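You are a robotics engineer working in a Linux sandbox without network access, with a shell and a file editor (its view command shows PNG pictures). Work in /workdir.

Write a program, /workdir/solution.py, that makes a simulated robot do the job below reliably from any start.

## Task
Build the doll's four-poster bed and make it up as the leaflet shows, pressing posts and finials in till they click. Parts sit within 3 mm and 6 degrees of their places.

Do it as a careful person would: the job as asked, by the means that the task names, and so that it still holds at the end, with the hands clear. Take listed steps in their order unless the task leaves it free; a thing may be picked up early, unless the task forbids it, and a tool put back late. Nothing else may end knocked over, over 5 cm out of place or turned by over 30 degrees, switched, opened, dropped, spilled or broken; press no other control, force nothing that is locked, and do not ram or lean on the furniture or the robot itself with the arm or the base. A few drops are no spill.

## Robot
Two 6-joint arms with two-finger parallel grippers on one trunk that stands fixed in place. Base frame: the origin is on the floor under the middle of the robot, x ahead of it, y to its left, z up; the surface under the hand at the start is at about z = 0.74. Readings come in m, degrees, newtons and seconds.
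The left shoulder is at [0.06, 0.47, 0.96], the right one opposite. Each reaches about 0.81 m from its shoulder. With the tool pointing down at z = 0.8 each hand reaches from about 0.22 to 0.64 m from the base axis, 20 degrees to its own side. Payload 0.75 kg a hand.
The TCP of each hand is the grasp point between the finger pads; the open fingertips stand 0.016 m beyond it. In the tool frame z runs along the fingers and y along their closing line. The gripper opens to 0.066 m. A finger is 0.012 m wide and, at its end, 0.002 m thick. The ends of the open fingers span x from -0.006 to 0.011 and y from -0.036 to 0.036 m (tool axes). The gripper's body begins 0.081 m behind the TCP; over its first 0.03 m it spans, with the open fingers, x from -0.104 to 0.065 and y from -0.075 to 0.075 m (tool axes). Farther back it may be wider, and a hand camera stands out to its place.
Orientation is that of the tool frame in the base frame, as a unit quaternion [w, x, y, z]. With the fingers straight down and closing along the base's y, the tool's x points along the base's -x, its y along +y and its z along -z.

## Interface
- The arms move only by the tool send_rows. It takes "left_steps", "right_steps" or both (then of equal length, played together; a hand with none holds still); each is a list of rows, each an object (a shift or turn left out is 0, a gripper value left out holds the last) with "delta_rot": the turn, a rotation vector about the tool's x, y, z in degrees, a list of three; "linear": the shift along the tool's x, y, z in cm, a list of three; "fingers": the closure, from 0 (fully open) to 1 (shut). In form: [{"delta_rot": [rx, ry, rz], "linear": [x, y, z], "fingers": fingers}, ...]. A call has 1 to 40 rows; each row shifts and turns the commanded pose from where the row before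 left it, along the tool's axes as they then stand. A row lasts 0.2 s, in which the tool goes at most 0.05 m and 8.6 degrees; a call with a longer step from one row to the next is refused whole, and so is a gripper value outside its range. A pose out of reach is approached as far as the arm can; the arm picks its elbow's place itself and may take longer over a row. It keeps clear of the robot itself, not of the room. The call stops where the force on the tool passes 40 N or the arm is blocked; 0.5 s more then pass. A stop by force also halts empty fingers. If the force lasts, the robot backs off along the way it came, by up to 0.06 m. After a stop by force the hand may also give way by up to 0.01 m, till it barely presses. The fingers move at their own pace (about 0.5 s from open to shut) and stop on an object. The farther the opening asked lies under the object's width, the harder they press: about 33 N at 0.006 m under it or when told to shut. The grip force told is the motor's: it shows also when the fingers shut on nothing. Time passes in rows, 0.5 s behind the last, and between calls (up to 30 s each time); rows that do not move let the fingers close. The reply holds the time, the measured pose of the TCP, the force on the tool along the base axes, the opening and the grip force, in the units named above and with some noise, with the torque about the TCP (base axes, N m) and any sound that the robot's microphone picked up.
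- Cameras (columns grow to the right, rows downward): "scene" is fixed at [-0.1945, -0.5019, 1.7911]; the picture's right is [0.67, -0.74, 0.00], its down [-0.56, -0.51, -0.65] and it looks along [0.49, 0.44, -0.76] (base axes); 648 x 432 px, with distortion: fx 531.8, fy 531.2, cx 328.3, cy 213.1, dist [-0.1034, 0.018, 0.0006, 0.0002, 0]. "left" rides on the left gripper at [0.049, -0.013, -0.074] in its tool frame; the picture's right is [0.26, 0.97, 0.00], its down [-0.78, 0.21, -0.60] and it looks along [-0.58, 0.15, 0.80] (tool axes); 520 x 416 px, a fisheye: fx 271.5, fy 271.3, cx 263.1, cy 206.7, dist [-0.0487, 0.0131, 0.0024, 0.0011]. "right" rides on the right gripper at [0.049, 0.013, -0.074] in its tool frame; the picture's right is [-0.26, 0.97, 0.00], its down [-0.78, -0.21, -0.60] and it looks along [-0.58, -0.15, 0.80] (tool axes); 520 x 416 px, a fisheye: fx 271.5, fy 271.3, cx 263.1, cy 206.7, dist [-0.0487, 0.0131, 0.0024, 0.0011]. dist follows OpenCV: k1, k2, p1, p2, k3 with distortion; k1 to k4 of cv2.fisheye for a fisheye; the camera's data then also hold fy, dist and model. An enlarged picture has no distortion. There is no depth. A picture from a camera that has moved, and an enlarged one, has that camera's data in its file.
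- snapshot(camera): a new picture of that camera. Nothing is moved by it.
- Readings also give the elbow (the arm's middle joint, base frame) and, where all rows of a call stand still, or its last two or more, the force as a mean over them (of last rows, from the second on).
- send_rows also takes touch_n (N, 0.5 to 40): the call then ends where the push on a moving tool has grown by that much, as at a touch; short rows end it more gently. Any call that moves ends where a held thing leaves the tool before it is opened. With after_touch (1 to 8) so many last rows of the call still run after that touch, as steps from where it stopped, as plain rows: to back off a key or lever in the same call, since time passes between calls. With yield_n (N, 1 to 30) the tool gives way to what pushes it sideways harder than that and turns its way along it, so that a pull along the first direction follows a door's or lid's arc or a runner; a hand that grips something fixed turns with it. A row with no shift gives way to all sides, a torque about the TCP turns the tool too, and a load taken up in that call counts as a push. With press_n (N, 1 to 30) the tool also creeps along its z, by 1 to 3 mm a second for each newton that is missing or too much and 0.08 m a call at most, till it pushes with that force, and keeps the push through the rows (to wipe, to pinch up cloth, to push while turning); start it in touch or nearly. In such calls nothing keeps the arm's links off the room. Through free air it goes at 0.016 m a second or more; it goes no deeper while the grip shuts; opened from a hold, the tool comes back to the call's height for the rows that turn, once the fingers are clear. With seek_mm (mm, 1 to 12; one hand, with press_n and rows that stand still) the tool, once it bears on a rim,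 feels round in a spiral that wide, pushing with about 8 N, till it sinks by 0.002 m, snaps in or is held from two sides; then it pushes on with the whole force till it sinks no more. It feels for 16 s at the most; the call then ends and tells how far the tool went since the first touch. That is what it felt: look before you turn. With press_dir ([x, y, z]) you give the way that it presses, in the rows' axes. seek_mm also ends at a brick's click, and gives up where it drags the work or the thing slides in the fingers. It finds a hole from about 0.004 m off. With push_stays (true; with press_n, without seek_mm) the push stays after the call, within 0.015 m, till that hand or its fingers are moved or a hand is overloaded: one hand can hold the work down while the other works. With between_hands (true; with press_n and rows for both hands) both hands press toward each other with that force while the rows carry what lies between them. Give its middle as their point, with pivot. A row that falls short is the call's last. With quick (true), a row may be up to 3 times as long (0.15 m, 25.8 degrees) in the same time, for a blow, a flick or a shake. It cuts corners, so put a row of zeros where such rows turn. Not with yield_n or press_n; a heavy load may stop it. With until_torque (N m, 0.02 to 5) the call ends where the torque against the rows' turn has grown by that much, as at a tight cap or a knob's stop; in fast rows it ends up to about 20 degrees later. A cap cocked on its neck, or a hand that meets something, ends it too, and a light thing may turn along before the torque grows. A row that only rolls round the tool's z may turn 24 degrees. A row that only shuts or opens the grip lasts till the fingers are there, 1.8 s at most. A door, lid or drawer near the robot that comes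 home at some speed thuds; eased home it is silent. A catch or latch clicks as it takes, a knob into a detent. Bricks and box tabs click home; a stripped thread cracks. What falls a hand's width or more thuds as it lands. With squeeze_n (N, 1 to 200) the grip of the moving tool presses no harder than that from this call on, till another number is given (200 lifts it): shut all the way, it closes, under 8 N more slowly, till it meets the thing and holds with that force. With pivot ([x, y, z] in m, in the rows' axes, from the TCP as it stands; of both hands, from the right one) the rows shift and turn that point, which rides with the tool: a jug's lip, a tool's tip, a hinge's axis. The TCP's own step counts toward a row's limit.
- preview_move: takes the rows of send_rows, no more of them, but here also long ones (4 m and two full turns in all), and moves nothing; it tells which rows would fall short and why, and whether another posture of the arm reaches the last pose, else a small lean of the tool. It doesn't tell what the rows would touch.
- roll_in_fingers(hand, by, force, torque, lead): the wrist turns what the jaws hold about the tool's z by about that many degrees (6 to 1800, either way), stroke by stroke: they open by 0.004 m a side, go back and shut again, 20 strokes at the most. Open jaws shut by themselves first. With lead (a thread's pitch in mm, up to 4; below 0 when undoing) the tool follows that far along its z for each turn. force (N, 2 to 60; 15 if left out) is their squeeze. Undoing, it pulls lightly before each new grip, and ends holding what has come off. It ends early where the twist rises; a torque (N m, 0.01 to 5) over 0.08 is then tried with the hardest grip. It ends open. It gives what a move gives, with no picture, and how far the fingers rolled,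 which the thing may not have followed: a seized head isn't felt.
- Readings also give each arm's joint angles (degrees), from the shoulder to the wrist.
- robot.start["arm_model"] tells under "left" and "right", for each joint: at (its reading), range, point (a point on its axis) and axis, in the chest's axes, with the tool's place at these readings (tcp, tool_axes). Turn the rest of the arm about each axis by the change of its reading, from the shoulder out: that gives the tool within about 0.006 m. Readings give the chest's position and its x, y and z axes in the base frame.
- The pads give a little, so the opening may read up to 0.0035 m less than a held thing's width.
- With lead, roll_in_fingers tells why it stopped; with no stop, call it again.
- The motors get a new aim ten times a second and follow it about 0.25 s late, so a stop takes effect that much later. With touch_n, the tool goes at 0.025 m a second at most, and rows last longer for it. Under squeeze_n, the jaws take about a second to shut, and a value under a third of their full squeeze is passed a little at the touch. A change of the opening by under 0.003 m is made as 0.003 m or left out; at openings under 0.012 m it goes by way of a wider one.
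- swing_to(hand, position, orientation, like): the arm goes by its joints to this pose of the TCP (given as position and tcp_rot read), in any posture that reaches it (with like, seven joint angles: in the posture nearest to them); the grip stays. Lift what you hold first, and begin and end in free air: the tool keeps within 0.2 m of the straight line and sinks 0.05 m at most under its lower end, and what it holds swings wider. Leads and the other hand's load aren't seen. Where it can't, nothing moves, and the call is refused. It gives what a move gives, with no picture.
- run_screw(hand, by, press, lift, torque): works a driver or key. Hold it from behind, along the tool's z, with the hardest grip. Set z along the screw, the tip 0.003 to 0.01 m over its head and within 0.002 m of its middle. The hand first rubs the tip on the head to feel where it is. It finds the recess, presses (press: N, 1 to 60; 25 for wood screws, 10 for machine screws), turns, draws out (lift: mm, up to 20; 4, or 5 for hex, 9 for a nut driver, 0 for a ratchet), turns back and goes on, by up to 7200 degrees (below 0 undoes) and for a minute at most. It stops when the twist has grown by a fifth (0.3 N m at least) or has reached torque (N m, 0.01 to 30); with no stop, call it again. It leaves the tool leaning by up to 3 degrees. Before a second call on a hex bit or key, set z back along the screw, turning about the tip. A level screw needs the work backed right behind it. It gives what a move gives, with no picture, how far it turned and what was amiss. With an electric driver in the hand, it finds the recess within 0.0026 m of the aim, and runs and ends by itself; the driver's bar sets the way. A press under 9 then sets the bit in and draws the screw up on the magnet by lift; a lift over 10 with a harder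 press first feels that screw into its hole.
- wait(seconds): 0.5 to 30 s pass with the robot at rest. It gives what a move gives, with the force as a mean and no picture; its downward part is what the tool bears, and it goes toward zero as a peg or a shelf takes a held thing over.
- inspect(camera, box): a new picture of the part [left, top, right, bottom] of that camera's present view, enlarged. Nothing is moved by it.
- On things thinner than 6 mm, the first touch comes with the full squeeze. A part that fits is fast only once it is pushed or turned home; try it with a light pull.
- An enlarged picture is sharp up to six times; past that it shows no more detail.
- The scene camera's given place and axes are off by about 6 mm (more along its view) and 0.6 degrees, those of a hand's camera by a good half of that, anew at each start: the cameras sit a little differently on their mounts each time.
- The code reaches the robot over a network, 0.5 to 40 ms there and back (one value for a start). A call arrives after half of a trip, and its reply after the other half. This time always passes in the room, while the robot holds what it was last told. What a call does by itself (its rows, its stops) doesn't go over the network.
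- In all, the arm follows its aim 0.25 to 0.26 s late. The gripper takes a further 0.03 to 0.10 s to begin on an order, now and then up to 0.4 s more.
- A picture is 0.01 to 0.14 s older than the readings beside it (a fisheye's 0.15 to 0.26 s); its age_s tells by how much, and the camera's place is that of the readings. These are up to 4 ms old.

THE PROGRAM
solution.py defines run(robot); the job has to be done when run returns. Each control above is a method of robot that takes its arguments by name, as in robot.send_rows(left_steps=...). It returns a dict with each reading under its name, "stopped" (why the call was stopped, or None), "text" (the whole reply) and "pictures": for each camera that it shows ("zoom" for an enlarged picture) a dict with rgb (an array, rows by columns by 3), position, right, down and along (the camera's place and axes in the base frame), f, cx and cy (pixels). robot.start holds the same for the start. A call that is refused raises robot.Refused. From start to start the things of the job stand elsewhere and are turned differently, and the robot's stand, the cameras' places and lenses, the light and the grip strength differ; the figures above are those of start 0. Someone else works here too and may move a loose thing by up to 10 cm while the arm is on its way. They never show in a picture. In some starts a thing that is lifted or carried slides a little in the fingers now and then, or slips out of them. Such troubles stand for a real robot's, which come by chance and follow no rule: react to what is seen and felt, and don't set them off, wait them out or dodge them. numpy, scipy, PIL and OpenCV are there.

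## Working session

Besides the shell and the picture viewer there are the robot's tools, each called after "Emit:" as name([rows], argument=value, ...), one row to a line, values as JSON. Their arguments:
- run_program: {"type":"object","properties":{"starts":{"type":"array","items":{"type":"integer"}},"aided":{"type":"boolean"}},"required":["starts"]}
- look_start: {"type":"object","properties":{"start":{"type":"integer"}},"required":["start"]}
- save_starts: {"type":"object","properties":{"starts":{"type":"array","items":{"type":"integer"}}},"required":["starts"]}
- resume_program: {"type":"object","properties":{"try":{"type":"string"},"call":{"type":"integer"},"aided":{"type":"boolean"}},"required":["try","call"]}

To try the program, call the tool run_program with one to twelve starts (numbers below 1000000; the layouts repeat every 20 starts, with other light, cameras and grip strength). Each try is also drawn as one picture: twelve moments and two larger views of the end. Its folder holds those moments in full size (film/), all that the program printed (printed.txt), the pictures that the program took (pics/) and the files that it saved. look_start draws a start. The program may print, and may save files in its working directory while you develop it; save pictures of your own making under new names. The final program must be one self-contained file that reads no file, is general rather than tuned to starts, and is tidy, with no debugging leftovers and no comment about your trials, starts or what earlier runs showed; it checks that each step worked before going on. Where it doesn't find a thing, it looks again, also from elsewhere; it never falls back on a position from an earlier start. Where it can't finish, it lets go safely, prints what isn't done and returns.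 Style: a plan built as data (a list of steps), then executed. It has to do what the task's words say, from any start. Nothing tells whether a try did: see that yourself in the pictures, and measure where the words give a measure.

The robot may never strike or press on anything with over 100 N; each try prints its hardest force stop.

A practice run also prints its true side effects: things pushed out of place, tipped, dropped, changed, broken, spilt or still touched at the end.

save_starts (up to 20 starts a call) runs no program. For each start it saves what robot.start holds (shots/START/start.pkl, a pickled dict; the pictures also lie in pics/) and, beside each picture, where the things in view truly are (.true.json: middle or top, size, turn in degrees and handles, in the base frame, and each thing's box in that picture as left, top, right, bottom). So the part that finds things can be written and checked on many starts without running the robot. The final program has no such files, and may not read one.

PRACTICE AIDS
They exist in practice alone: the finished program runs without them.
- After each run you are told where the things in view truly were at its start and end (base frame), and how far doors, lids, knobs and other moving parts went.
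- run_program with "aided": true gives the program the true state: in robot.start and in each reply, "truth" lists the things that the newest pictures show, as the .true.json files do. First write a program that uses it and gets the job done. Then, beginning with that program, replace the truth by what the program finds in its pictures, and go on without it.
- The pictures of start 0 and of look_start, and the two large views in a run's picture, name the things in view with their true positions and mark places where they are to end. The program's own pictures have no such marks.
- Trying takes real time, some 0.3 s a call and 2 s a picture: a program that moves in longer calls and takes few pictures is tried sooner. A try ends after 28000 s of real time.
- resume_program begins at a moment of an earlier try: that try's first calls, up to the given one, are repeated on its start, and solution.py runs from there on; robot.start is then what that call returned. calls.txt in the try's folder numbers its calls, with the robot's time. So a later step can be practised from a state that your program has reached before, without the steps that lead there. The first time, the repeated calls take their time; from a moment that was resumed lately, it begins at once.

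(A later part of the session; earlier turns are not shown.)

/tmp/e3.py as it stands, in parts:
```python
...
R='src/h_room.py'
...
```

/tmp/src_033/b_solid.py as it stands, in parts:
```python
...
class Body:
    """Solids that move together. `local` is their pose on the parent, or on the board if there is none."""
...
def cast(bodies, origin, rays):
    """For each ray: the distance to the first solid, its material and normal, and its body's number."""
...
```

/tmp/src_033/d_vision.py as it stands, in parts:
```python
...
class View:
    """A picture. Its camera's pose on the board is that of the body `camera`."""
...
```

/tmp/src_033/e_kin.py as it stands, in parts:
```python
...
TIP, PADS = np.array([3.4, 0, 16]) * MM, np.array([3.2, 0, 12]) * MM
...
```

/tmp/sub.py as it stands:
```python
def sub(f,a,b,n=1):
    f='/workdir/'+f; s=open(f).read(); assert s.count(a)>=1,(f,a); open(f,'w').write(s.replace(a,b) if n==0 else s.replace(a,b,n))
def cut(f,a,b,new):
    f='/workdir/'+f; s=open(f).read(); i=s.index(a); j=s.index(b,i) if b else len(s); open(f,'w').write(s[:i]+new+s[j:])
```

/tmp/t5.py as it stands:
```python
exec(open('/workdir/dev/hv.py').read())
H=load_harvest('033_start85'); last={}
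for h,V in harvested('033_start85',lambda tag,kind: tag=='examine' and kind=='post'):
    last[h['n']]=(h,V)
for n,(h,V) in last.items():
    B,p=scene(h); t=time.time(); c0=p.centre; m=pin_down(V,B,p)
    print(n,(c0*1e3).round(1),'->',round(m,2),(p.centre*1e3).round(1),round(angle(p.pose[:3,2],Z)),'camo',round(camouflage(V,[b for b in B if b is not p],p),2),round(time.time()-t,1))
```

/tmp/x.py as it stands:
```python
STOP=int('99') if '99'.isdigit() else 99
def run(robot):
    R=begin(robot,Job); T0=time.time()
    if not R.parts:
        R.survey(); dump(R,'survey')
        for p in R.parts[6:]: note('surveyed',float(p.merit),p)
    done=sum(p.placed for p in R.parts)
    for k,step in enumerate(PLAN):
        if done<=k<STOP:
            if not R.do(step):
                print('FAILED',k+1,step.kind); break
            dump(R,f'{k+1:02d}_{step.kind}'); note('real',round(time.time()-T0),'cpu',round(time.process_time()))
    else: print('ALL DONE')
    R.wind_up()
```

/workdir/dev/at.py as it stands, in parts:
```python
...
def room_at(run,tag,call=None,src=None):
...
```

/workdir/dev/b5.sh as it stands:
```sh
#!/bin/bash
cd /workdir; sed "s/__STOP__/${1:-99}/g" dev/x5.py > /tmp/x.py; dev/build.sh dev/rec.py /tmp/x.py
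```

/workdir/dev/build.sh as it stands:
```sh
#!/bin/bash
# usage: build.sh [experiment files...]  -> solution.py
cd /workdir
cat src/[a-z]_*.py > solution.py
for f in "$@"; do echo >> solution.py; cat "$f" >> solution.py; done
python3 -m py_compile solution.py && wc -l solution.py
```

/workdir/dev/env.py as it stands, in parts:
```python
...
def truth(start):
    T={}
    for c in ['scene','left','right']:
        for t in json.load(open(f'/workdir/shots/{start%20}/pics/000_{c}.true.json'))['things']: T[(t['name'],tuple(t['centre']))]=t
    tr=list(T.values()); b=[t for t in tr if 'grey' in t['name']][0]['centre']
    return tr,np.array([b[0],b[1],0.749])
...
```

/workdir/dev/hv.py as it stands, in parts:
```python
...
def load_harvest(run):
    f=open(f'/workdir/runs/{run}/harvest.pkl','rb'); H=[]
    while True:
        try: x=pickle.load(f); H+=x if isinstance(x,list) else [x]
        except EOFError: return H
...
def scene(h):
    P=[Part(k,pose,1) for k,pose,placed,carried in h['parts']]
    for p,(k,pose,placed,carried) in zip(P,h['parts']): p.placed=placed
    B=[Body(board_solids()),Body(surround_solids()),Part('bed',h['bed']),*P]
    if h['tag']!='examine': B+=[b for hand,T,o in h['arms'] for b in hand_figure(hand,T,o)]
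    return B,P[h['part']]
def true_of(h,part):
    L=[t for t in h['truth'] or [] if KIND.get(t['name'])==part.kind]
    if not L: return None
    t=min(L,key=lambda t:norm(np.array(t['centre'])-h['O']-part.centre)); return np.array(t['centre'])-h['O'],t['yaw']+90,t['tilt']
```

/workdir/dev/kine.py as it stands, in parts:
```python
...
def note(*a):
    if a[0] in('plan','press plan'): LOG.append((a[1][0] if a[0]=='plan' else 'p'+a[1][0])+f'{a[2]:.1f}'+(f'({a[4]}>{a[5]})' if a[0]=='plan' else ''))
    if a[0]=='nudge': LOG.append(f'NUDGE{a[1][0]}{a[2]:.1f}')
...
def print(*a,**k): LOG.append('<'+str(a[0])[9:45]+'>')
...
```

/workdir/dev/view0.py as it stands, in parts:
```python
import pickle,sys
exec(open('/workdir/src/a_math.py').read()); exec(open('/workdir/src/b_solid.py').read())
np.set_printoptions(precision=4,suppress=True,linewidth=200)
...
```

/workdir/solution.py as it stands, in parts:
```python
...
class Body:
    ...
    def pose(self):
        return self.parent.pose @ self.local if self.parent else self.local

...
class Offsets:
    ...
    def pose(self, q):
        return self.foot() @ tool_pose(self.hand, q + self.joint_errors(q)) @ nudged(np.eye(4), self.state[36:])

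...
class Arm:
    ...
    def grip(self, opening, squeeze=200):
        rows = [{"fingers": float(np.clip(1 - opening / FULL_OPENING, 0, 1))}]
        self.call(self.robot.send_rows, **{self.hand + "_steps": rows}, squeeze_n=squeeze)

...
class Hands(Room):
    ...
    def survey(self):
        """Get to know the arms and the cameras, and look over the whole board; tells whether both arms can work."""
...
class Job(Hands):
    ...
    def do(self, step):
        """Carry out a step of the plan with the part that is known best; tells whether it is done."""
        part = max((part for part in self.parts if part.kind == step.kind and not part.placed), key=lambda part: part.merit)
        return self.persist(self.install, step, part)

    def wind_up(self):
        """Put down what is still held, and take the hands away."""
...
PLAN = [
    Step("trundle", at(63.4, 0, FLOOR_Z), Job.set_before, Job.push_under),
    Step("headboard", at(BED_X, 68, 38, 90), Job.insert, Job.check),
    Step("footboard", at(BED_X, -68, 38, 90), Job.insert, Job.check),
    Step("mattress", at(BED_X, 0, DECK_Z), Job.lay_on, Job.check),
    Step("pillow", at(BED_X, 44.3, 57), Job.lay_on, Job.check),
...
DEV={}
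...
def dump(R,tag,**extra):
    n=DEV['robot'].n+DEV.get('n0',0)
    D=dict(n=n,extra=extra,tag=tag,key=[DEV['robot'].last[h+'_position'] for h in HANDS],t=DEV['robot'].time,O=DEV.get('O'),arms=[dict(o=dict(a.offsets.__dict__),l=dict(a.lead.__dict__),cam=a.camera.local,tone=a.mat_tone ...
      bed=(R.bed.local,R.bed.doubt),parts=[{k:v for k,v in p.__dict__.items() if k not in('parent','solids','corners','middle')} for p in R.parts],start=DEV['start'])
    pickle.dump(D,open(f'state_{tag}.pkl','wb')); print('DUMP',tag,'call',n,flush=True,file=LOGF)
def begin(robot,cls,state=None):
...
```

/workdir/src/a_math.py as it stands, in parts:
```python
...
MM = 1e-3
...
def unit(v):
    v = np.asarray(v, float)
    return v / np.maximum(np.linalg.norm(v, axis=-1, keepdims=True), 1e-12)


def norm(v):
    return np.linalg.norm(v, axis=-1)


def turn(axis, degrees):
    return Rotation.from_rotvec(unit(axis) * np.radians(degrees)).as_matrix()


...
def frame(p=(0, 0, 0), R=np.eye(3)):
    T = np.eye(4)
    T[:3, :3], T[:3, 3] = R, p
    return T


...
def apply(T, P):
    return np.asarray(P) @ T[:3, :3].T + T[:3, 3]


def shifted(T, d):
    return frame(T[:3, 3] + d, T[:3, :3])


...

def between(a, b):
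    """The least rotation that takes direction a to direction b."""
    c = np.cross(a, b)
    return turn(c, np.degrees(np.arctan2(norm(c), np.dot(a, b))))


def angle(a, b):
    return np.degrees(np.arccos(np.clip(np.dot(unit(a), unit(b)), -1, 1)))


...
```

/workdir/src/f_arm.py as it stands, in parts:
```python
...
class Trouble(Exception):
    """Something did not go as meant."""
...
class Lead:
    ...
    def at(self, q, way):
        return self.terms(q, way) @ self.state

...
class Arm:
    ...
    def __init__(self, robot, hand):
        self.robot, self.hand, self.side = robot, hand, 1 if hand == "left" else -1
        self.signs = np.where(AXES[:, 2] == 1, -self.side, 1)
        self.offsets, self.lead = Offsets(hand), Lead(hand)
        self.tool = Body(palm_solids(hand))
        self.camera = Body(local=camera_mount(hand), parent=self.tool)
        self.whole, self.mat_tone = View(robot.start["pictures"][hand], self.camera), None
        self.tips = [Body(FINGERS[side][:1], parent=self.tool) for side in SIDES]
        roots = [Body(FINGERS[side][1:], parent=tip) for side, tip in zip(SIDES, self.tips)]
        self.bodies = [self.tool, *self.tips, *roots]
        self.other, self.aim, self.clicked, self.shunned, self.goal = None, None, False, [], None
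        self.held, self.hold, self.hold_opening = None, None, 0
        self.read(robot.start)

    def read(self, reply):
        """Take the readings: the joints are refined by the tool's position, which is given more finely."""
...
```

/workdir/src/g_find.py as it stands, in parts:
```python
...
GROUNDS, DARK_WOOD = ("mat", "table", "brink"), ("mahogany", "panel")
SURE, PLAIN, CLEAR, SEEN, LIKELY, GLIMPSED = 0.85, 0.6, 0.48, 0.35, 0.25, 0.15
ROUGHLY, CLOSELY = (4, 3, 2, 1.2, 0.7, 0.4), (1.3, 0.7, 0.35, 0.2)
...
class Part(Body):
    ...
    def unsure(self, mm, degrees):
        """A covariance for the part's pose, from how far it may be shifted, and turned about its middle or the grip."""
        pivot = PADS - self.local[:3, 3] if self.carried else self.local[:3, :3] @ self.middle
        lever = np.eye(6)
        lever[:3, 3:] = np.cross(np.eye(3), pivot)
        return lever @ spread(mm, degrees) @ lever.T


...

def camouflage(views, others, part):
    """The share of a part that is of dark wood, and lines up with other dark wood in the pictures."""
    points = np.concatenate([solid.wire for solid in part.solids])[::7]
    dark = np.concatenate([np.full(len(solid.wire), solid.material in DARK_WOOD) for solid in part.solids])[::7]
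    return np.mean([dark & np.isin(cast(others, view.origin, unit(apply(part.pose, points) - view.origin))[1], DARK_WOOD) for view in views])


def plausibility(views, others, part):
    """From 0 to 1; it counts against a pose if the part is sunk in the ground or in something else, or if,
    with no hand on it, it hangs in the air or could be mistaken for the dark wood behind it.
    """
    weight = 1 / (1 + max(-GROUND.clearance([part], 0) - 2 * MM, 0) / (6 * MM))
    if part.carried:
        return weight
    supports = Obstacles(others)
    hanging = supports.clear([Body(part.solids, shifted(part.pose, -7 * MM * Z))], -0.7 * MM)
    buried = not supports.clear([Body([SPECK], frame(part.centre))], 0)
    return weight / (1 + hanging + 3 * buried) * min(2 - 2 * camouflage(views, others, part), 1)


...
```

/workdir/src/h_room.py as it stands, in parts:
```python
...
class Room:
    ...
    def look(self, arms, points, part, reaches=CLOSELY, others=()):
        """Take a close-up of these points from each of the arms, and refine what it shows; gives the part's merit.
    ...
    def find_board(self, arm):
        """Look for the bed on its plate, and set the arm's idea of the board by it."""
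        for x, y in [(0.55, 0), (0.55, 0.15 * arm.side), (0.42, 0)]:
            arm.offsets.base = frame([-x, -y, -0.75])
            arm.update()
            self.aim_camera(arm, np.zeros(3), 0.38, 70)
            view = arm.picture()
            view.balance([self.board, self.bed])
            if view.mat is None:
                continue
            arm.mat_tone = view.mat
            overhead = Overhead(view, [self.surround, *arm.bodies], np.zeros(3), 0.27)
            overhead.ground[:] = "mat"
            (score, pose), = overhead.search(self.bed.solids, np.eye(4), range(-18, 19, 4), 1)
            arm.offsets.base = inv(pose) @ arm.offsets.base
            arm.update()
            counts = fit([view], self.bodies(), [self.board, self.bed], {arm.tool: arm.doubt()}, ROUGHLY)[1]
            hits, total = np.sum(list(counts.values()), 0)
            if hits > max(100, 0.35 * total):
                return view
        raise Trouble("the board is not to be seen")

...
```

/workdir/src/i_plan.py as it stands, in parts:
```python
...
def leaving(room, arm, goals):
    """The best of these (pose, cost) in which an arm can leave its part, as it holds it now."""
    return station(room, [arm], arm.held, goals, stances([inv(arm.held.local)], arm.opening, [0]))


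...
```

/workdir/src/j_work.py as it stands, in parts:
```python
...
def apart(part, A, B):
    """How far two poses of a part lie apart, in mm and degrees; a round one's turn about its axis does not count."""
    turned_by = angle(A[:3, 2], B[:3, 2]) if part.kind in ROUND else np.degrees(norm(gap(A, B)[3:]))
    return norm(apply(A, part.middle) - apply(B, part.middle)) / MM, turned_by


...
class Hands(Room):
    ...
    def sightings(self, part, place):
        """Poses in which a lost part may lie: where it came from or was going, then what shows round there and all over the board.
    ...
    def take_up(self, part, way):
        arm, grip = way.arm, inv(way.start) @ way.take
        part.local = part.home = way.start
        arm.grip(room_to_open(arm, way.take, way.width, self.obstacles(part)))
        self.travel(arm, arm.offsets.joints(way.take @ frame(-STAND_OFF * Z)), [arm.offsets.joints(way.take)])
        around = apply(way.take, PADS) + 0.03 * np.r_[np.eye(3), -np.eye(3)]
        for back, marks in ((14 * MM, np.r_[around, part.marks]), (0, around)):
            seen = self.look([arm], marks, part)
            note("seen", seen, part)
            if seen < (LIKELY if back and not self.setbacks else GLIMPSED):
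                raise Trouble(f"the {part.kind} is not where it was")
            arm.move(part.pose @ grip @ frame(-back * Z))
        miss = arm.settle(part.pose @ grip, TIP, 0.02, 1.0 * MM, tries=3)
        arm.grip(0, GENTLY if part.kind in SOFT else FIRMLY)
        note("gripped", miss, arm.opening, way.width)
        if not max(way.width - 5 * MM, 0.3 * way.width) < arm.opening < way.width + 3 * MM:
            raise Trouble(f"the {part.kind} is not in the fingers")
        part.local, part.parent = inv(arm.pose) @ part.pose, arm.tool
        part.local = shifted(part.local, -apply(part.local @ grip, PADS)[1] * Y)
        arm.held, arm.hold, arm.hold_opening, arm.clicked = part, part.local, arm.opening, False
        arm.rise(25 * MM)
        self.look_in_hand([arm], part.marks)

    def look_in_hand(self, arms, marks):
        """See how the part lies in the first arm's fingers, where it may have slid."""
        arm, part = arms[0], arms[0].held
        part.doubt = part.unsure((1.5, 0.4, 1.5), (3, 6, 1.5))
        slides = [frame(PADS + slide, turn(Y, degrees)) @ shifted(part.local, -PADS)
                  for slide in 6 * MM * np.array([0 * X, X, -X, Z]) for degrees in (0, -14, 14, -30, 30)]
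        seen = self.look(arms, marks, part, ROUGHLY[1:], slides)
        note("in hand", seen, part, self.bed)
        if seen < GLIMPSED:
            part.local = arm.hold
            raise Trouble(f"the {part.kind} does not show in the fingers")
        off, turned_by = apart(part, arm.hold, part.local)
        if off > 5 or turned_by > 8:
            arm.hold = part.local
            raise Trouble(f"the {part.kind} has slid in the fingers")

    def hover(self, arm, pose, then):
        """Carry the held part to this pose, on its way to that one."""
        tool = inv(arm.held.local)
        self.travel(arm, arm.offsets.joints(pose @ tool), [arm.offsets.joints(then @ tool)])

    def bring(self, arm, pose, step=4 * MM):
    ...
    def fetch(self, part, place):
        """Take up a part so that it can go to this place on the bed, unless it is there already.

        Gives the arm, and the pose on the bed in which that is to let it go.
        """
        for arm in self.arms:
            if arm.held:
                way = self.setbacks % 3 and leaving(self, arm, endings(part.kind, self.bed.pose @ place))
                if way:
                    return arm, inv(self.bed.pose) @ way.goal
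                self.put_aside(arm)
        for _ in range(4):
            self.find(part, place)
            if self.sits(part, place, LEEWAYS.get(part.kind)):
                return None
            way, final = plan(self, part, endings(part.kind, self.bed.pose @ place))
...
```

```bash
cd /workdir; cat > /tmp/e.py <<'EOF'
exec(open('/tmp/sub.py').read())
cut('src/g_find.py','def camouflage(','def plausibility(','''def camouflage(view, others, part):
    """The share of a part that is of dark wood, and is hidden in the picture or has other dark wood behind it."""
    sights = apply(part.pose, np.concatenate([solid.wire for solid in part.solids]))[::7] - view.origin
    dark = np.concatenate([np.full(len(solid.wire), solid.material in DARK_WOOD) for solid in part.solids])[::7]
    depth, material, _, _ = cast(others, view.origin, unit(sights))
    return np.mean(dark & (np.isin(material, DARK_WOOD) | (depth < norm(sights) - 3 * MM)))


''')
sub('src/g_find.py','min(2 - 2 * camouflage(views, others, part), 1)','min(2 - 2 * np.mean([camouflage(view, others, part) for view in views]), 1)')
EOF
python3 /tmp/e.py; export OMP_NUM_THREADS=1 OPENBLAS_NUM_THREADS=1; cat > /tmp/t6.py <<'EOF'
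exec(open('/workdir/dev/hv.py').read())
D=collections.defaultdict(list)
class V_: pass
for d in sorted(glob.glob('/workdir/runs/03[1-3]_*')):
    run=os.path.basename(d); last={}
    for h in load_harvest(run):
        if h['tag']=='examine': last[h['n']]=h
    for n,h in last.items():
        h['O']=truth(int(run.split('start')[1]))[1]
        B,p=scene(h); t=true_of(h,p)
        V=[]
        for w in h['views']: v=V_(); v.origin=w['cam'][:3,3]; V.append(v)
        if t is None or norm(t[0]-p.centre)>.005: continue
        w=plausibility(V,[b for b in B if b is not p],p); D[p.kind].append(w)
        if w<.9: print(run,n,p.kind,(p.centre*1e3).round(1),(t[0]*1e3).round(),round(w,2))
for k in D: print(k,len(D[k]),round(min(D[k]),2))
EOF
python3 /tmp/t6.py
```

```text
Traceback (most recent call last):
  File "/tmp/t6.py", line 10, in <module>
    B,p=scene(h); t=true_of(h,p)
        ~~~~~^^^
  File "<string>", line 28, in scene
TypeError: list indices must be integers or slices, not NoneType
```

```bash
cd /workdir; export OMP_NUM_THREADS=1 OPENBLAS_NUM_THREADS=1; sed -i "s/if h\['tag'\]=='examine': last/if h['tag']=='examine' and h['part'] is not None: last/" /tmp/t6.py; python3 /tmp/t6.py
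```

```text
031_start0 185 footboard [-110.1 -185.1   17.7] [-110. -185.   17.] 0.9
031_start13 154 footboard [-110.  -185.2   16.6] [-110. -185.   17.] 0.8
031_start14 145 footboard [-110.  -185.1   17.8] [-110. -185.   17.] 0.9
031_start15 167 footboard [-110.3 -184.7   18.3] [-110. -185.   17.] 0.85
031_start16 148 footboard [-110.  -185.    17.9] [-110. -185.   17.] 0.9
031_start18 153 footboard [-106.9 -184.4   14.6] [-110. -185.   17.] 0.73
031_start21 138 footboard [-109.9 -185.    18.1] [-110. -185.   17.] 0.9
031_start22 140 footboard [-109.8 -184.8   17.5] [-110. -185.   17.] 0.9
031_start25 150 footboard [-110.  -184.8   17.6] [-110. -185.   17.] 0.9
031_start4 142 footboard [-109.7 -185.    17.6] [-110. -185.   17.] 0.9
031_start7 138 footboard [-110.  -184.7   17.4] [-110. -185.   17.] 0.9
031_start8 145 headboard [75.3 73.  66.8] [75. 70. 66.] 0.67
031_start8 215 footboard [-109.8 -184.5   18.1] [-110. -185.   17.] 0.9
032_start61 136 footboard [-109.9 -184.9   17.9] [-110. -185.   17.] 0.9
032_start62 181 footboard [-110.3 -185.    17.8] [-110. -185.   17.] 0.9
032_start63 155 footboard [-110.3 -184.9   17.7] [-110. -185.   17.] 0.9
032_start65 152 footboard [-109.5 -183.9   16.2] [-110. -185.   17.] 0.8
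032_start66 141 footboard [-109.8 -185.    17.6] [-110. -185.   17.] 0.9
032_start69 165 footboard [-110.  -184.9   17.7] [-110. -185.   17.] 0.9
032_start70 138 footboard [-109.7 -184.6   16.7] [-110. -185.   17.] 0.85
032_start71 134 footboard [-110.  -185.1   17.7] [-110. -185.   17.] 0.9
032_start72 141 footboard [-109.9 -185.    17.8] [-110. -185.   17.] 0.9
032_start77 136 footboard [-110.2 -184.9   17.7] [-110. -185.   17.] 0.9
032_start78 142 footboard [-109.9 -184.9   17.4] [-110. -185.   17.] 0.9
032_start79 140 footboard [-109.9 -185.    17.9] [-110. -185.   17.] 0.9
033_start85 226 footboard [-110.  -185.3   17.9] [-110. -185.   17.] 0.9
033_start86 138 footboard [-110.3 -184.9   17.7] [-110. -185.   17.] 0.9
033_start90 140 footboard [-109.7 -184.8   17.5] [-110. -185.   17.] 0.9
033_start93 175 footboard [-109.9 -184.9   17.9] [-110. -185.   17.] 0.9
033_start98 138 footboard [-110.  -184.9   17.7] [-110. -185.   17.] 0.9
033_start99 222 footboard [-110.  -184.7   17.8] [-110. -185.   17.] 0.9
trundle 32 1.0
headboard 32 0.67
footboard 48 0.73
mattress 51 1.0
pillow 49 0.99
quilt 44 1.0
post 147 1.0
canopy 29 1.0
finial 178 1.0
```

```bash
cd /workdir; cat > /tmp/e.py <<'EOF'
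exec(open('/tmp/sub.py').read())
sub('src/g_find.py','min(2 - 2 * np.mean([camouflage(view, others, part) for view in views]), 1)','min(2.5 * (1 - np.mean([camouflage(view, others, part) for view in views])), 1)')
cut('src/j_work.py','    def look_in_hand(self','    def hover(self','''    def look_in_hand(self, arms, marks):
        """See how the part lies in the first arm's fingers, where it may have slid.

        One that has slid, and a finial, which is easily caught askew, is trusted only if it shows clearly.
        """
        arm, part = arms[0], arms[0].held
        part.doubt = part.unsure((1.5, 0.4, 1.5), (3, 6, 1.5))
        slides = [frame(PADS + slide, turn(Y, degrees)) @ shifted(part.local, -PADS)
                  for slide in 6 * MM * np.array([0 * X, X, -X, Z]) for degrees in (0, -14, 14, -30, 30)]
        seen = self.look(arms, marks, part, ROUGHLY[1:], slides)
        note("in hand", seen, part, self.bed)
        off, turned_by = apart(part, arm.hold, part.local)
        slid = off > 5 or turned_by > 8
        if seen < (CLEAR if (slid or part.kind == "finial") and self.setbacks < 4 else GLIMPSED):
            part.local, arm.trusted = arm.hold, False
            raise Trouble(f"the {part.kind} does not show well in the fingers")
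        if slid:
            arm.hold = part.local
            raise Trouble(f"the {part.kind} has slid in the fingers")

''')
sub('src/j_work.py','arm.held, arm.hold, arm.hold_opening, arm.clicked = part, part.local, arm.opening, False','arm.held, arm.hold, arm.hold_opening = part, part.local, arm.opening\n        arm.trusted, arm.clicked = True, False')
sub('src/j_work.py','way = self.setbacks % 3 and leaving(','way = arm.trusted and self.setbacks % 3 and leaving(')
sub('src/f_arm.py','self.held, self.hold, self.hold_opening = None, None, 0','self.held, self.hold, self.hold_opening, self.trusted = None, None, 0, True')
EOF
python3 /tmp/e.py; export OMP_NUM_THREADS=1 OPENBLAS_NUM_THREADS=1; sed -i 's/round(camouflage(V,/round(camouflage(V[0],/' /tmp/t5.py; sed -i 's/for n,(h,V) in last.items():/for n,(h,V) in [(n,last[n]) for n in (1028,1057,1063)]:/' /tmp/t5.py; python3 /tmp/t5.py; cat dev/kine.py
```

```text
1028 [83.5 13.9 73.9] -> 0.67 [88.7 22.5 71.7] 72 camo 0.13 12.7
1057 [37.7  8.4 45.7] -> 0.27 [31.7 15.6 43.1] 110 camo 0.68 19.7
1063 [39.8  9.3 42.7] -> 0.29 [26.1  8.5 41.2] 75 camo 0.2 20.1
# offline: the whole job without physics or vision, to test planning, routes and vantages on the true layouts
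exec(open('/workdir/dev/env.py').read())
class Fake:
    class Refused(Exception): pass
    def __init__(s,start): s.start=pickle.load(open(f'/workdir/shots/{start}/start.pkl','rb'))
LOG=[]; VERB=os.environ.get('V')
def note(*a):
    if a[0] in('plan','press plan'): LOG.append((a[1][0] if a[0]=='plan' else 'p'+a[1][0])+f'{a[2]:.1f}'+(f'({a[4]}>{a[5]})' if a[0]=='plan' else ''))
    if a[0]=='nudge': LOG.append(f'NUDGE{a[1][0]}{a[2]:.1f}')
def fmt(g): return ''
def force(a): return 0
G={}
def true_part(t,O):
    k=KIND[t['name']]; p=Part(k,merit=1); c=np.array(t['centre'])-O
    R=turn(Z,t['yaw']+90)
    if k=='finial': R=turn(Z,t['yaw'])@turn(Y,90)
    p.local=frame(c-R@p.middle,R)
    p.local[2,3]-=apply(p.local,p.corners)[:,2].min()+(.009 if c[2]<0.002 else 0)
    return p
def send(s,aims,rest=1):
    R=G['R']; G['calls']+=1
    for k,q in enumerate(aims):
        G['rows']+=1
        if slack(q)<-3: LOG.append('!limit')
        if k%2==0 and not G.get('press'):
            F=s.figure(q); c=Obstacles([b for b in R.things() if b is not G.get('part')]).clearance(F[:5],.002)
            if c<-.0005: LOG.append(f'!hit{c*1e3:.1f}'); break
    s.q=s.aim=np.array(aims[-1]); s.update()
Arm.send=send
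def grip(s,opening,squeeze=200):
    s.opening=G.pop('w',0) if opening==0 else opening; s.update(); G['calls']+=1
Arm.grip=grip
def press(s,T,point,force): s.clicked=True
Arm.press=press
Lead.at=lambda s,q,way: np.zeros(6)
Lead.learn=lambda *a: None
def settle(s,T,point,size,within,tries=6): s.move(T); return 0.
Arm.settle=settle
Room.look=lambda s,arms,points,part,*a: 1.
Room.overview=lambda s,arm: None
def examine(s,part):
    arm,centre,marks,o=s.arm_for(part.centre),part.centre,part.marks,None
    for _ in range(2):
        s.close_in(arm,marks,48,across=None if o is None else centre-o); o=arm.camera.pose[:3,3]
    G['part']=part; return True
Hands.examine=examine
_t=Hands.take_up
def take_up(s,part,way): G['w']=way.width; _t(s,part,way)
Hands.take_up=take_up
def lose(s): pass
Part.lose=lose
import builtins
def print(*a,**k): LOG.append('<'+str(a[0])[9:45]+'>')
def room_for(start):
    R=Job(Fake(start%20)); tr,O=truth(start); G.update(R=R,calls=0,rows=0)
    for a in R.arms: 
        if start>=20:
            r=np.random.default_rng(start*2+(a.hand=='left')); w=r.normal(size=3)*np.radians(2.3); a.offsets.state[39:42]=w; a.offsets.state[36:39]=r.normal(size=3)*.003
        a.offsets.base=frame(-O); a.q=a.aim=PARKED; a.update()
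    R.parts=[true_part(t,O) for t in tr if t['name'] in KIND]
    for k,(x,y) in PANEL_HOLDERS.items():
        if not any(p.kind==k for p in R.parts): R.parts.append(Part(k,at(x,y,0),1))
    for x,y in POST_HOLDERS:
        if not any(norm(p.centre[:2]-[x*MM,y*MM])<.01 for p in R.parts): R.parts.append(Part('post',at(x,y,0),1))
    return R
def test(start):
    global ATTEMPTS; ATTEMPTS=2
    R=room_for(start); LOG.clear(); T0=time.time()
    for step in PLAN:
        LOG.append('|'+step.kind[:3])
        ps=[p for p in R.parts if p.kind==step.kind and not p.placed]
        if not ps: LOG.append('?'); continue
        if not R.do(step):
            LOG.append('FAIL'); p=ps[0]
            for a in R.arms:
                if a.held: a.release()
            p.local,p.parent,p.placed=step.place,R.bed,True
    R.wind_up()
    builtins.print(start,' '.join(LOG),G['calls'],G['rows'],round(time.time()-T0),flush=True)
if __name__=='__main__':
    import multiprocessing as mp
    with mp.Pool(2) as P: P.map(test,[int(a) for a in sys.argv[1:]] or range(20),1)
```

```bash
cd /workdir; export OMP_NUM_THREADS=1 OPENBLAS_NUM_THREADS=1; timeout 560 python3 dev/kine.py 25 33 38 26 39 30 2>&1 | cut -c1-700
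```

```text
33 |tru r0.5(20>20) |hea r7.4(65>65) |foo r0.6(30>30) |mat l1.3(30>30) r3.6(30>38) |pil l0.3(10>10) r4.0(40>44) |qui NUDGEl0.4 l0.9(40>40) r3.5(30>32) |pos r0.6(50>50) pr0.3 |pos r2.7(60>60) pr1.4 |pos r0.6(50>50) pr0.3 |pos r0.7(50>50) pr0.3 |can r1.9(40>40) |fin l1.1(0>0) r1.6(20>70) pr0.3 |fin l1.3(16>10) l2.4(20>70) pr1.3 |fin r1.4(0>90) pr0.3 |fin r1.8(30>60) pl0.3 419 2788 97
25 |tru r0.7(30>30) |hea l1.0(45>45) |foo r0.5(30>30) |mat l0.4(20>20) r3.1(30>34) |pil l0.1(0>0) r2.5(40>40) |qui l0.2(0>0) r2.4(30>30) |pos r0.6(50>50) pr0.3 |pos r1.8(60>60) pl0.3 |pos r0.6(50>50) pr0.3 |pos r0.6(50>50) pl0.3 |can r1.2(30>30) |fin l1.1(10>10) r1.3(20>70) pr0.3 |fin l1.4(20>70) pl0.3 |fin r1.3(20>70) pr0.3 |fin r1.7(30>60) pl0.3 404 2845 117
38 |tru r0.9(40>40) |hea l1.9(45>45) |foo r1.0(45>45) |mat l0.8(30>30) r4.7(40>47) |pil l0.3(10>10) r6.3(40>53) |qui l0.6(30>30) r4.6(30>38) |pos r0.6(50>50) pr0.3 |pos r3.4(80>16) l2.2(30>60) pl0.7 |pos r0.6(50>50) pr0.3 |pos r1.4(60>60) pl0.3 |can r2.7(40>40) |fin l0.7(0>0) r1.5(20>70) pr0.3 |fin l2.2(16>80) pl0.5 |fin r1.6(0>90) pr0.2 |fin r1.5(30>60) pl0.3 415 2896 95
26 |tru l1.0(20>20) |hea l0.4(30>30) |foo r0.9(45>45) |mat l3.0(40>41) |pil l3.6(21>25) |qui NUDGEl2.0 l2.9(40>41) |pos r0.6(50>50) pr0.3 |pos r1.5(60>30) l1.3(10>80) pl0.3 |pos r0.6(50>50) pr0.3 |pos r1.0(50>50) pl0.3 |can r2.6(50>50) |fin l0.9(10>10) r1.3(20>70) pr0.3 |fin l1.3(20>70) pl0.3 |fin l1.2(20>70) pr0.3 |fin r3.1(30>60) pl0.3 382 2650 107
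30 |tru r0.4(20>20) |hea l1.0(45>45) |foo r0.4(30>30) |mat r3.3(30>32) |pil l0.1(10>10) r2.9(40>42) |qui l3.9(40>43) |pos r0.6(50>50) pr0.3 |pos r1.7(70>70) pl0.3 |pos r0.6(50>50) pr0.3 |pos r0.6(50>50) pl0.3 |can r1.3(40>40) |fin l0.6(0>0) r1.2(20>70) pr0.3 |fin l2.1(10>80) pl0.3 |fin r2.6(23>70) pr0.3 |fin r1.4(20>70) pl0.3 377 2716 98
39 |tru r0.5(20>20) |hea l0.7(45>45) |foo r0.4(30>30) |mat l0.1(0>0) l4.1(40>46) |pil l0.1(10>10) r3.0(40>42) |qui l3.2(30>30) r2.8(30>31) |pos r0.6(50>50) pr0.3 |pos r1.8(60>60) pl0.3 |pos r0.6(50>50) pr0.3 |pos r0.6(50>50) pl0.3 |can r1.2(40>40) |fin l1.2(16>16) r1.2(20>70) pr0.3 |fin r0.8(10>10) l1.2(20>70) pl0.3 |fin r1.4(0>90) pr0.3 |fin r1.7(40>50) pl0.3 418 2904 154
```

```bash
cd /workdir; cat > dev/x5.py <<'EOF'
# dev only: practise picking up again; some parts are let fall once on their way
RNG=np.random.default_rng()
_follow=Arm.follow
def follow(s,path,free=True):
    if s.held and len(path)>8 and not getattr(s.held,'fell',False) and __import__('sys')._getframe(3).f_code.co_name=='hover' and not DEV['R'].setbacks:
        s.held.fell=True
        if RNG.random()<DROP:
            C=np.array([apply(s.offsets.pose(q)@s.held.local,s.held.middle) for q in path]); d=norm((C-DEV['R'].bed.centre)[:,:2])
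            k=int(np.abs(d-RNG.uniform(d.min(),max(d.min(),.15) if RNG.random()<.5 else d.max())).argmin())
            _follow(s,path[:k+1],free); note('LET FALL',s.held)
            s.grip(min(s.opening+.012,.066)); s.call(s.robot.wait,seconds=.5); s.grip(0)
            note('did not fall'); path=path[k:]
    _follow(s,path,free)
Arm.follow=follow
DROP=.3
class Late(Exception): pass
_call=Arm.call
def call(s,control,**k):
    if time.time()-DEV['T0']>8500 or DEV['robot'].n>DEV.get('limit',9999): raise Late
    return _call(s,control,**k)
Arm.call=call
def run(robot):
    DEV['T0']=T0=time.time(); R=begin(robot,Job)
    if not R.parts:
        R.survey(); dump(R,'survey')
    done=sum(p.placed for p in R.parts)
    try:
        for k,step in enumerate(PLAN):
            if done<=k<int('__STOP__'):
                DEV['limit']=DEV['robot'].n+420
                if not R.do(step):
                    print('FAILED',k+1,step.kind); note('FAILED',k+1,step.kind); dump(R,f'f{k+1:02d}'); break
                dump(R,f'{k+1:02d}_{step.kind}'); note('real',round(time.time()-T0),'cpu',round(time.process_time()))
        else: print('ALL DONE')
        R.wind_up()
    except Late: print('LATE',k+1,step.kind); note('LATE',k+1,step.kind); dump(R,f'f{k+1:02d}')
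EOF
dev/b5.sh; python3 -c "import ast;ast.parse(open('solution.py').read())"; rm -rf /tmp/src_034; cp -r src /tmp/src_034; python3 -m pyflakes solution.py 2>&1 | head
```

```text
2415 solution.py
python3.13: No module named pyflakes
```

```bash
cd /workdir; cat dev/dry.py; cat > /tmp/names.py <<'EOF'
import ast,sys,builtins
src=open(sys.argv[1]).read(); t=ast.parse(src)
defined=set(dir(builtins)); used=set(); attrs=set(); defs=set()
for n in ast.walk(t):
    if isinstance(n,ast.Name): (used if isinstance(n.ctx,ast.Load) else defined).add(n.id)
    elif isinstance(n,(ast.FunctionDef,ast.ClassDef)): defined.add(n.name); defs.add(n.name)
    elif isinstance(n,ast.arg): defined.add(n.arg)
    elif isinstance(n,ast.alias): defined.add((n.asname or n.name).split('.')[0])
    elif isinstance(n,ast.ExceptHandler) and n.name: defined.add(n.name)
    elif isinstance(n,ast.Attribute) and isinstance(n.ctx,ast.Load): attrs.add(n.attr)
print('undefined',used-defined); print('unused',defined-set(dir(builtins))-used-attrs)
for f in ast.walk(t):
    if isinstance(f,ast.FunctionDef):
        st={n.id for n in ast.walk(f) if isinstance(n,ast.Name) and isinstance(n.ctx,ast.Store)}|{a.arg for a in f.args.args}; ld={n.id for n in ast.walk(f) if isinstance(n,ast.Name) and isinstance(n.ctx,ast.Load)}
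        if st-ld-{'_','self'}: print(f.name,st-ld-{'_','self'})
EOF
cp /tmp/names.py dev/names.py; python3 dev/names.py solution.py
```

```text
# replays recorded replies through solution.py (arguments are ignored)
import sys,pickle,os,numpy as np
def calls(run):
    f=open(f'/workdir/runs/{run}/calls.pkl','rb'); L=[]
    while True:
        try: L.append(pickle.load(f))
        except EOFError: return L
class End(BaseException): pass
class Replay:
    class Refused(Exception): pass
    def __init__(s,run): s.L=calls(run); s.start=s.L[0][2]; s.i=0
    def __getattr__(s,name):
        def call(**k):
            s.i+=1
            if s.i>=len(s.L): raise End('end of record')
            n,a,r=s.L[s.i]
            if n!=name or a.get('camera')!=k.get('camera'): raise End(f'call {s.i}: {name} but recorded {n}')
            if isinstance(r,str): raise s.Refused(r)
            return r
        return call
if __name__=='__main__':
    os.makedirs('/tmp/dry',exist_ok=True); os.chdir('/tmp/dry'); G={'__name__':'sol'}; exec(compile(open('/workdir/solution.py').read(),'solution.py','exec'),G)
    try: G['run'](Replay(sys.argv[1]))
    except End as e: print(e)
undefined set()
unused {'run', '__getattr__', 'now', 'between', '_'}
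begin {'now'}
sketch {'o'}
find_board {'score'}
```

```bash
cd /workdir; export OMP_NUM_THREADS=1 OPENBLAS_NUM_THREADS=1; cat > /tmp/e.py <<'EOF'
exec(open('/tmp/sub.py').read())
cut('src/a_math.py','def between(a, b):','def angle(a, b):','')
sub('src/h_room.py','(score, pose), = overhead','(_, pose), = overhead')
EOF
python3 /tmp/e.py; cat > /tmp/t7.py <<'EOF'
exec(open('/workdir/dev/at.py').read()); exec(open('/workdir/dev/hv.py').read())
def note(*a): pass
run='033_start85'; R=room_at(run,'03_footboard'); L=R.L
W=[h for h in load_harvest(run) if h['part'] is None and 266<h['n']<330]
it=iter(W)
def overview(s,arm):
    h=next(it); d=h['views'][0]; v=View(next(iter(L[d['call']][2]['pictures'].values())),Body(local=d['cam'])); v.mat=d['mat']
    for a,(hand,T,o) in zip(s.arms,h['arms']): a.tool.local=T
    print('scan',h['n'],end=' '); return v
Room.overview=overview; Room.park=lambda s,a:0; Room.aim_camera=lambda s,*a,**k:0; Arm.grip=lambda *a:0
part=[p for p in R.parts if p.kind=='mattress'][0]; t=time.time()
_scan=Room.scan
def scan(s,pt,parts,*a,**k): _scan(s,pt,parts,*a,**k); print((parts[0].centre*1e3).round(),round(parts[0].merit,2),round(time.time()-t))
Room.scan=scan
for k,pose in enumerate(R.sightings(part,PLAN[3].place)):
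    print('   yield',(pose[:3,3]*1e3).round())
    if k>2: break
EOF
timeout 500 python3 /tmp/t7.py
```

```text
scan 271 [ 18. 260.  27.] 0.1 3
scan 273 [   0.    0. -991.] 0 5
scan 275 [   0.    0. -991.] 0 6
scan 277 [130. 336.   9.] 0.35 6
   yield [130. 336.  -0.]
scan 281 [   0.    0. -991.] 0 9
scan 283 [   0.    0. -991.] 0 12
scan 285 [   0.    0. -991.] 0 13
scan 287 [   0.    0. -991.] 0 14
scan 289 [   0.    0. -991.] 0 16
   yield [ 18. 259.  18.]
scan 292 [   0.    0. -991.] 0 18
scan 294 [   0.    0. -991.] 0 21
scan 296 [   0.    0. -991.] 0 22
scan 298 [   0.    0. -991.] 0 23
scan 301 [   0.    0. -991.] 0 25
scan 303 [-212. -116.    0.] 0.15 28
scan 305 [   0.    0. -991.] 0 28
scan 307 [   0.    0. -991.] 0 29
scan 309 [   0.    0. -991.] 0 32
   yield [-212. -116.   -9.]
scan 312 [   0.    0. -991.] 0 34
scan 314 [   0.    0. -991.] 0 37
scan 316 [   0.    0. -991.] 0 38
scan 318 [   0.    0. -991.] 0 39
scan 321 [ -18. -259.   27.] 0.12 42
scan 323 [-212.   -5.    0.] 0.12 45
scan 325 [   0.    0. -991.] 0 46
scan 327 [   0.    0. -991.] 0 47
scan 329 [   0.    0. -991.] 0 49
   yield [ -18. -259.   18.]
```

```bash
cd /workdir; dev/b5.sh; python3 dev/names.py solution.py; rm -rf /tmp/src_034; cp -r src /tmp/src_034
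```

```text
2409 solution.py
undefined set()
unused {'now', '_', '__getattr__', 'run'}
begin {'now'}
sketch {'o'}
```

Emit:
run_program(starts=[100,101,102,103,104,107,108,109,111,112,114,117], aided=true)

```text
start 100: the program crashed; ended at 927 s after 558 calls; force stops 0; side effects: none; picture: runs/034_start100/film.png
truly, at the start (base frame, m): linen trundle middle [0.392, 0.094, 0.758], turned 71.0 degrees; headboard middle [0.39, 0.255, 0.777], turned -90.0 degrees; footboard middle [0.39, -0.115, 0.766], turned -90.0 degrees; striped mattress middle [0.555, 0.458, 0.758], turned -99.0 degrees; patchwork quilt middle [0.657, 0.339, 0.753], turned 158.0 degrees; bed pillow middle [0.427, 0.258, 0.755], turned -12.0 degrees; canopy frame middle [0.487, -0.133, 0.757], turned -105.0 degrees; bed post middle [0.595, -0.095, 0.808], turned -90.0 degrees; bed post middle [0.595, -0.153, 0.808], turned -90.0 degrees; bed post middle [0.595, -0.211, 0.808], turned -90.0 degrees; bed post middle [0.595, -0.269, 0.808], turned -90.0 degrees; brass finial middle [0.332, 0.303, 0.748], turned -167.0 degrees; brass finial middle [0.467, 0.417, 0.755], turned -20.0 degrees; brass finial middle [0.456, -0.021, 0.755], turned 33.0 degrees; brass finial middle [0.309, -0.235, 0.746], turned 125.0 degrees; grey project board middle [0.5, 0.07, 0.751], turned -90.0 degrees
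truly, at the end (base frame, m): linen trundle middle [0.559, 0.072, 0.776], turned -90.0 degrees; headboard middle [0.569, 0.141, 0.815], turned -179.0 degrees; footboard middle [0.571, 0.005, 0.804], turned -179.0 degrees; striped mattress middle [0.571, 0.073, 0.797], turned 90.0 degrees; patchwork quilt middle [0.57, 0.056, 0.81], turned 91.0 degrees; bed pillow middle [0.569, 0.117, 0.812], turned 90.0 degrees; canopy frame middle [0.487, -0.133, 0.757], turned -105.0 degrees; bed post middle [0.607, 0.005, 0.847], turned -28.0 degrees; bed post middle [0.605, 0.141, 0.847], turned -124.0 degrees; bed post middle [0.627, -0.109, 0.762], turned -119.0 degrees; bed post middle [0.595, -0.269, 0.808], turned -90.0 degrees; brass finial middle [0.332, 0.303, 0.748], turned -165.0 degrees; brass finial middle [0.467, 0.417, 0.755], turned -20.0 degrees; brass finial middle [0.456, -0.021, 0.755], turned 33.0 degrees; brass finial middle [0.309, -0.235, 0.746], turned 125.0 degrees; bed frame middle [0.549, 0.072, 0.774], turned -89.0 degrees
Trouble: the trundle has slipped out of the fingers.
Trouble: the post has slipped out of the fingers.
Traceback (most recent call last):
  File "solution.py", line 2404, in run
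    if not R.do(step):
           ~~~~^^^^^^
  File "solution.py", line 2249, in do
    return self.persist(self.install, step, part)
           ~~~~~~~~~~~~^^^^^^^^^^^^^^^^^^^^^^^^^^
  File "solution.py", line 1829, in persist
    action(*arguments)
    ~~~~~~^^^^^^^^^^^^
  File "solution.py", line 2239, in install
    taken = not part.begun and self.fetch(part, step.place)
                               ~~~~~~~~~~^^^^^^^^^^^^^^^^^^
  File "solution.py", line 2028, in fetch
    self.find(part, place)
    ~~~~~~~~~^^^^^^^^^^^^^
  File "solution.py", line 1892, in find
    if self.examine(part):
       ~~~~~~~~~~~~^^^^^^
  File "solution.py", line 1862, in examine
    part.merit = pin_down(views, self.things(), part)
                 ~~~~~~~~^^^^^^^^^^^^^^^^^^^^^^^^^^^^
  File "solution.py", line 1176, in pin_down
    seen = best_fit(views, bodies, part, starts, reaches, seen)
TypeError: best_fit() takes 5 positional arguments but 6 were given

start 101: the program crashed; ended at 129 s after 68 calls; force stops 0; side effects: none; picture: runs/034_start101/film.png
truly, at the start (base frame, m): linen trundle middle [0.334, 0.065, 0.758], turned 4.0 degrees; headboard middle [0.34, 0.205, 0.777], turned -90.0 degrees; footboard middle [0.34, -0.165, 0.766], turned -90.0 degrees; striped mattress middle [0.449, 0.213, 0.758], turned -5.0 degrees; patchwork quilt middle [0.573, 0.326, 0.753], turned -23.0 degrees; bed pillow middle [0.283, 0.302, 0.753], turned -65.0 degrees; canopy frame middle [0.44, -0.21, 0.757], turned -90.0 degrees; bed post middle [0.545, -0.145, 0.808], turned -90.0 degrees; bed post middle [0.545, -0.203, 0.808], turned -90.0 degrees; bed post middle [0.545, -0.261, 0.808], turned -90.0 degrees; bed post middle [0.545, -0.319, 0.808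], turned -90.0 degrees; brass finial middle [0.56, 0.161, 0.755], turned 71.0 degrees; brass finial middle [0.278, 0.154, 0.746], turned 175.0 degrees; brass finial middle [0.367, -0.296, 0.755], turned 178.0 degrees; brass finial middle [0.363, -0.258, 0.755], turned -26.0 degrees; grey project board middle [0.45, 0.02, 0.751], turned -90.0 degrees
truly, at the end (base frame, m): linen trundle middle [0.376, 0.039, 0.767], turned -31.0 degrees; headboard middle [0.34, 0.205, 0.777], turned -90.0 degrees; footboard middle [0.34, -0.165, 0.766], turned -90.0 degrees; striped mattress middle [0.449, 0.213, 0.758], turned -5.0 degrees; patchwork quilt middle [0.573, 0.326, 0.753], turned -23.0 degrees; bed pillow middle [0.283, 0.302, 0.753], turned -65.0 degrees; canopy frame middle [0.44, -0.21, 0.757], turned -90.0 degrees; bed post middle [0.545, -0.145, 0.808], turned -90.0 degrees; bed post middle [0.545, -0.203, 0.808], turned -90.0 degrees; bed post middle [0.545, -0.261, 0.808], turned -90.0 degrees; bed post middle [0.545, -0.319, 0.808], turned -90.0 degrees; brass finial middle [0.562, 0.161, 0.755], turned -17.0 degrees; brass finial middle [0.278, 0.154, 0.746], turned 175.0 degrees; brass finial middle [0.367, -0.292, 0.755], turned 88.0 degrees; brass finial middle [0.365, -0.255, 0.755], turned 63.0 degrees; grey project board middle [0.45, 0.02, 0.751], turned -90.0 degrees
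Trouble: the trundle has slipped out of the fingers.
Traceback (most recent call last):
  File "solution.py", line 2404, in run
    if not R.do(step):
           ~~~~^^^^^^
  File "solution.py", line 2249, in do
    return self.persist(self.install, step, part)
           ~~~~~~~~~~~~^^^^^^^^^^^^^^^^^^^^^^^^^^
  File "solution.py", line 1829, in persist
    action(*arguments)
    ~~~~~~^^^^^^^^^^^^
  File "solution.py", line 2239, in install
    taken = not part.begun and self.fetch(part, step.place)
                               ~~~~~~~~~~^^^^^^^^^^^^^^^^^^
  File "solution.py", line 2028, in fetch
    self.find(part, place)
    ~~~~~~~~~^^^^^^^^^^^^^
  File "solution.py", line 1892, in find
    if self.examine(part):
       ~~~~~~~~~~~~^^^^^^
  File "solution.py", line 1862, in examine
    part.merit = pin_down(views, self.things(), part)
                 ~~~~~~~~^^^^^^^^^^^^^^^^^^^^^^^^^^^^
  File "solution.py", line 1176, in pin_down
    seen = best_fit(views, bodies, part, starts, reaches, seen)
TypeError: best_fit() takes 5 positional arguments but 6 were given

start 102: the program crashed; ended at 502 s after 324 calls; force stops 0; side effects: none; picture: runs/034_start102/film.png
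truly, at the start (base frame, m): linen trundle middle [0.346, -0.042, 0.758], turned -153.0 degrees; headboard middle [0.34, 0.155, 0.777], turned -90.0 degrees; footboard middle [0.34, -0.215, 0.766], turned -90.0 degrees; striped mattress middle [0.393, 0.203, 0.758], turned 88.0 degrees; patchwork quilt middle [0.519, 0.359, 0.753], turned 87.0 degrees; bed pillow middle [0.393, 0.303, 0.755], turned -171.0 degrees; canopy frame middle [0.44, -0.26, 0.757], turned -90.0 degrees; bed post middle [0.545, -0.195, 0.808], turned -90.0 degrees; bed post middle [0.545, -0.253, 0.808], turned -90.0 degrees; bed post middle [0.545, -0.311, 0.808], turned -90.0 degrees; bed post middle [0.545, -0.369, 0.808], turned -90.0 degrees; brass finial middle [0.275, 0.18, 0.746], turned -173.0 degrees; brass finial middle [0.566, 0.153, 0.755], turned -105.0 degrees; brass finial middle [0.518, -0.261, 0.755], turned 60.0 degrees; brass finial middle [0.357, -0.385, 0.755], turned 127.0 degrees; grey project board middle [0.45, -0.03, 0.751], turned -90.0 degrees
truly, at the end (base frame, m): linen trundle middle [0.513, -0.03, 0.776], turned -90.0 degrees; headboard middle [0.525, 0.04, 0.815], turned -180.0 degrees; footboard middle [0.525, -0.098, 0.804], turned 0.0 degrees; striped mattress middle [0.524, -0.029, 0.797], turned 90.0 degrees; patchwork quilt middle [0.519, 0.359, 0.753], turned 87.0 degrees; bed pillow middle [0.416, 0.257, 0.755], turned -171.0 degrees; canopy frame middle [0.44, -0.26, 0.757], turned -90.0 degrees; bed post middle [0.545, -0.195, 0.808], turned -90.0 degrees; bed post middle [0.545, -0.253, 0.808], turned -90.0 degrees; bed post middle [0.545, -0.311, 0.808], turned -90.0 degrees; bed post middle [0.545, -0.369, 0.808], turned -90.0 degrees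; brass finial middle [0.275, 0.18, 0.746], turned -173.0 degrees; brass finial middle [0.567, 0.153, 0.755], turned -15.0 degrees; brass finial middle [0.522, -0.263, 0.755], turned -30.0 degrees; brass finial middle [0.36, -0.383, 0.755], turned 38.0 degrees; grey project board middle [0.45, -0.03, 0.751], turned -90.0 degrees
Trouble: the trundle has slipped out of the fingers.
Trouble: the pillow is not where it was.
Traceback (most recent call last):
  File "solution.py", line 2404, in run
    if not R.do(step):
           ~~~~^^^^^^
  File "solution.py", line 2249, in do
    return self.persist(self.install, step, part)
           ~~~~~~~~~~~~^^^^^^^^^^^^^^^^^^^^^^^^^^
  File "solution.py", line 1829, in persist
    action(*arguments)
    ~~~~~~^^^^^^^^^^^^
  File "solution.py", line 2239, in install
    taken = not part.begun and self.fetch(part, step.place)
                               ~~~~~~~~~~^^^^^^^^^^^^^^^^^^
  File "solution.py", line 2028, in fetch
    self.find(part, place)
    ~~~~~~~~~^^^^^^^^^^^^^
  File "solution.py", line 1888, in find
    if self.examine(part):
       ~~~~~~~~~~~~^^^^^^
  File "solution.py", line 1862, in examine
    part.merit = pin_down(views, self.things(), part)
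                 ~~~~~~~~^^^^^^^^^^^^^^^^^^^^^^^^^^^^
  File "solution.py", line 1176, in pin_down
    seen = best_fit(views, bodies, part, starts, reaches, seen)
TypeError: best_fit() takes 5 positional arguments but 6 were given

start 103: the program crashed; ended at 270 s after 165 calls; force stops 0; side effects: none; picture: runs/034_start103/film.png
truly, at the start (base frame, m): linen trundle middle [0.314, 0.056, 0.758], turned 178.0 degrees; headboard middle [0.34, 0.205, 0.777], turned -90.0 degrees; footboard middle [0.34, -0.165, 0.766], turned -90.0 degrees; striped mattress middle [0.478, 0.33, 0.758], turned -101.0 degrees; patchwork quilt middle [0.445, 0.195, 0.753], turned 163.0 degrees; bed pillow middle [0.598, 0.309, 0.755], turned 115.0 degrees; canopy frame middle [0.44, -0.21, 0.757], turned -90.0 degrees; bed post middle [0.545, -0.145, 0.808], turned -90.0 degrees; bed post middle [0.545, -0.203, 0.808], turned -90.0 degrees; bed post middle [0.545, -0.261, 0.808], turned -90.0 degrees; bed post middle [0.545, -0.319, 0.808], turned -90.0 degrees; brass finial middle [0.344, 0.385, 0.755], turned -108.0 degrees; brass finial middle [0.399, 0.014, 0.755], turned 131.0 degrees; brass finial middle [0.512, -0.303, 0.755], turned 75.0 degrees; brass finial middle [0.379, -0.347, 0.755], turned 100.0 degrees; grey project board middle [0.45, 0.02, 0.751], turned -90.0 degrees
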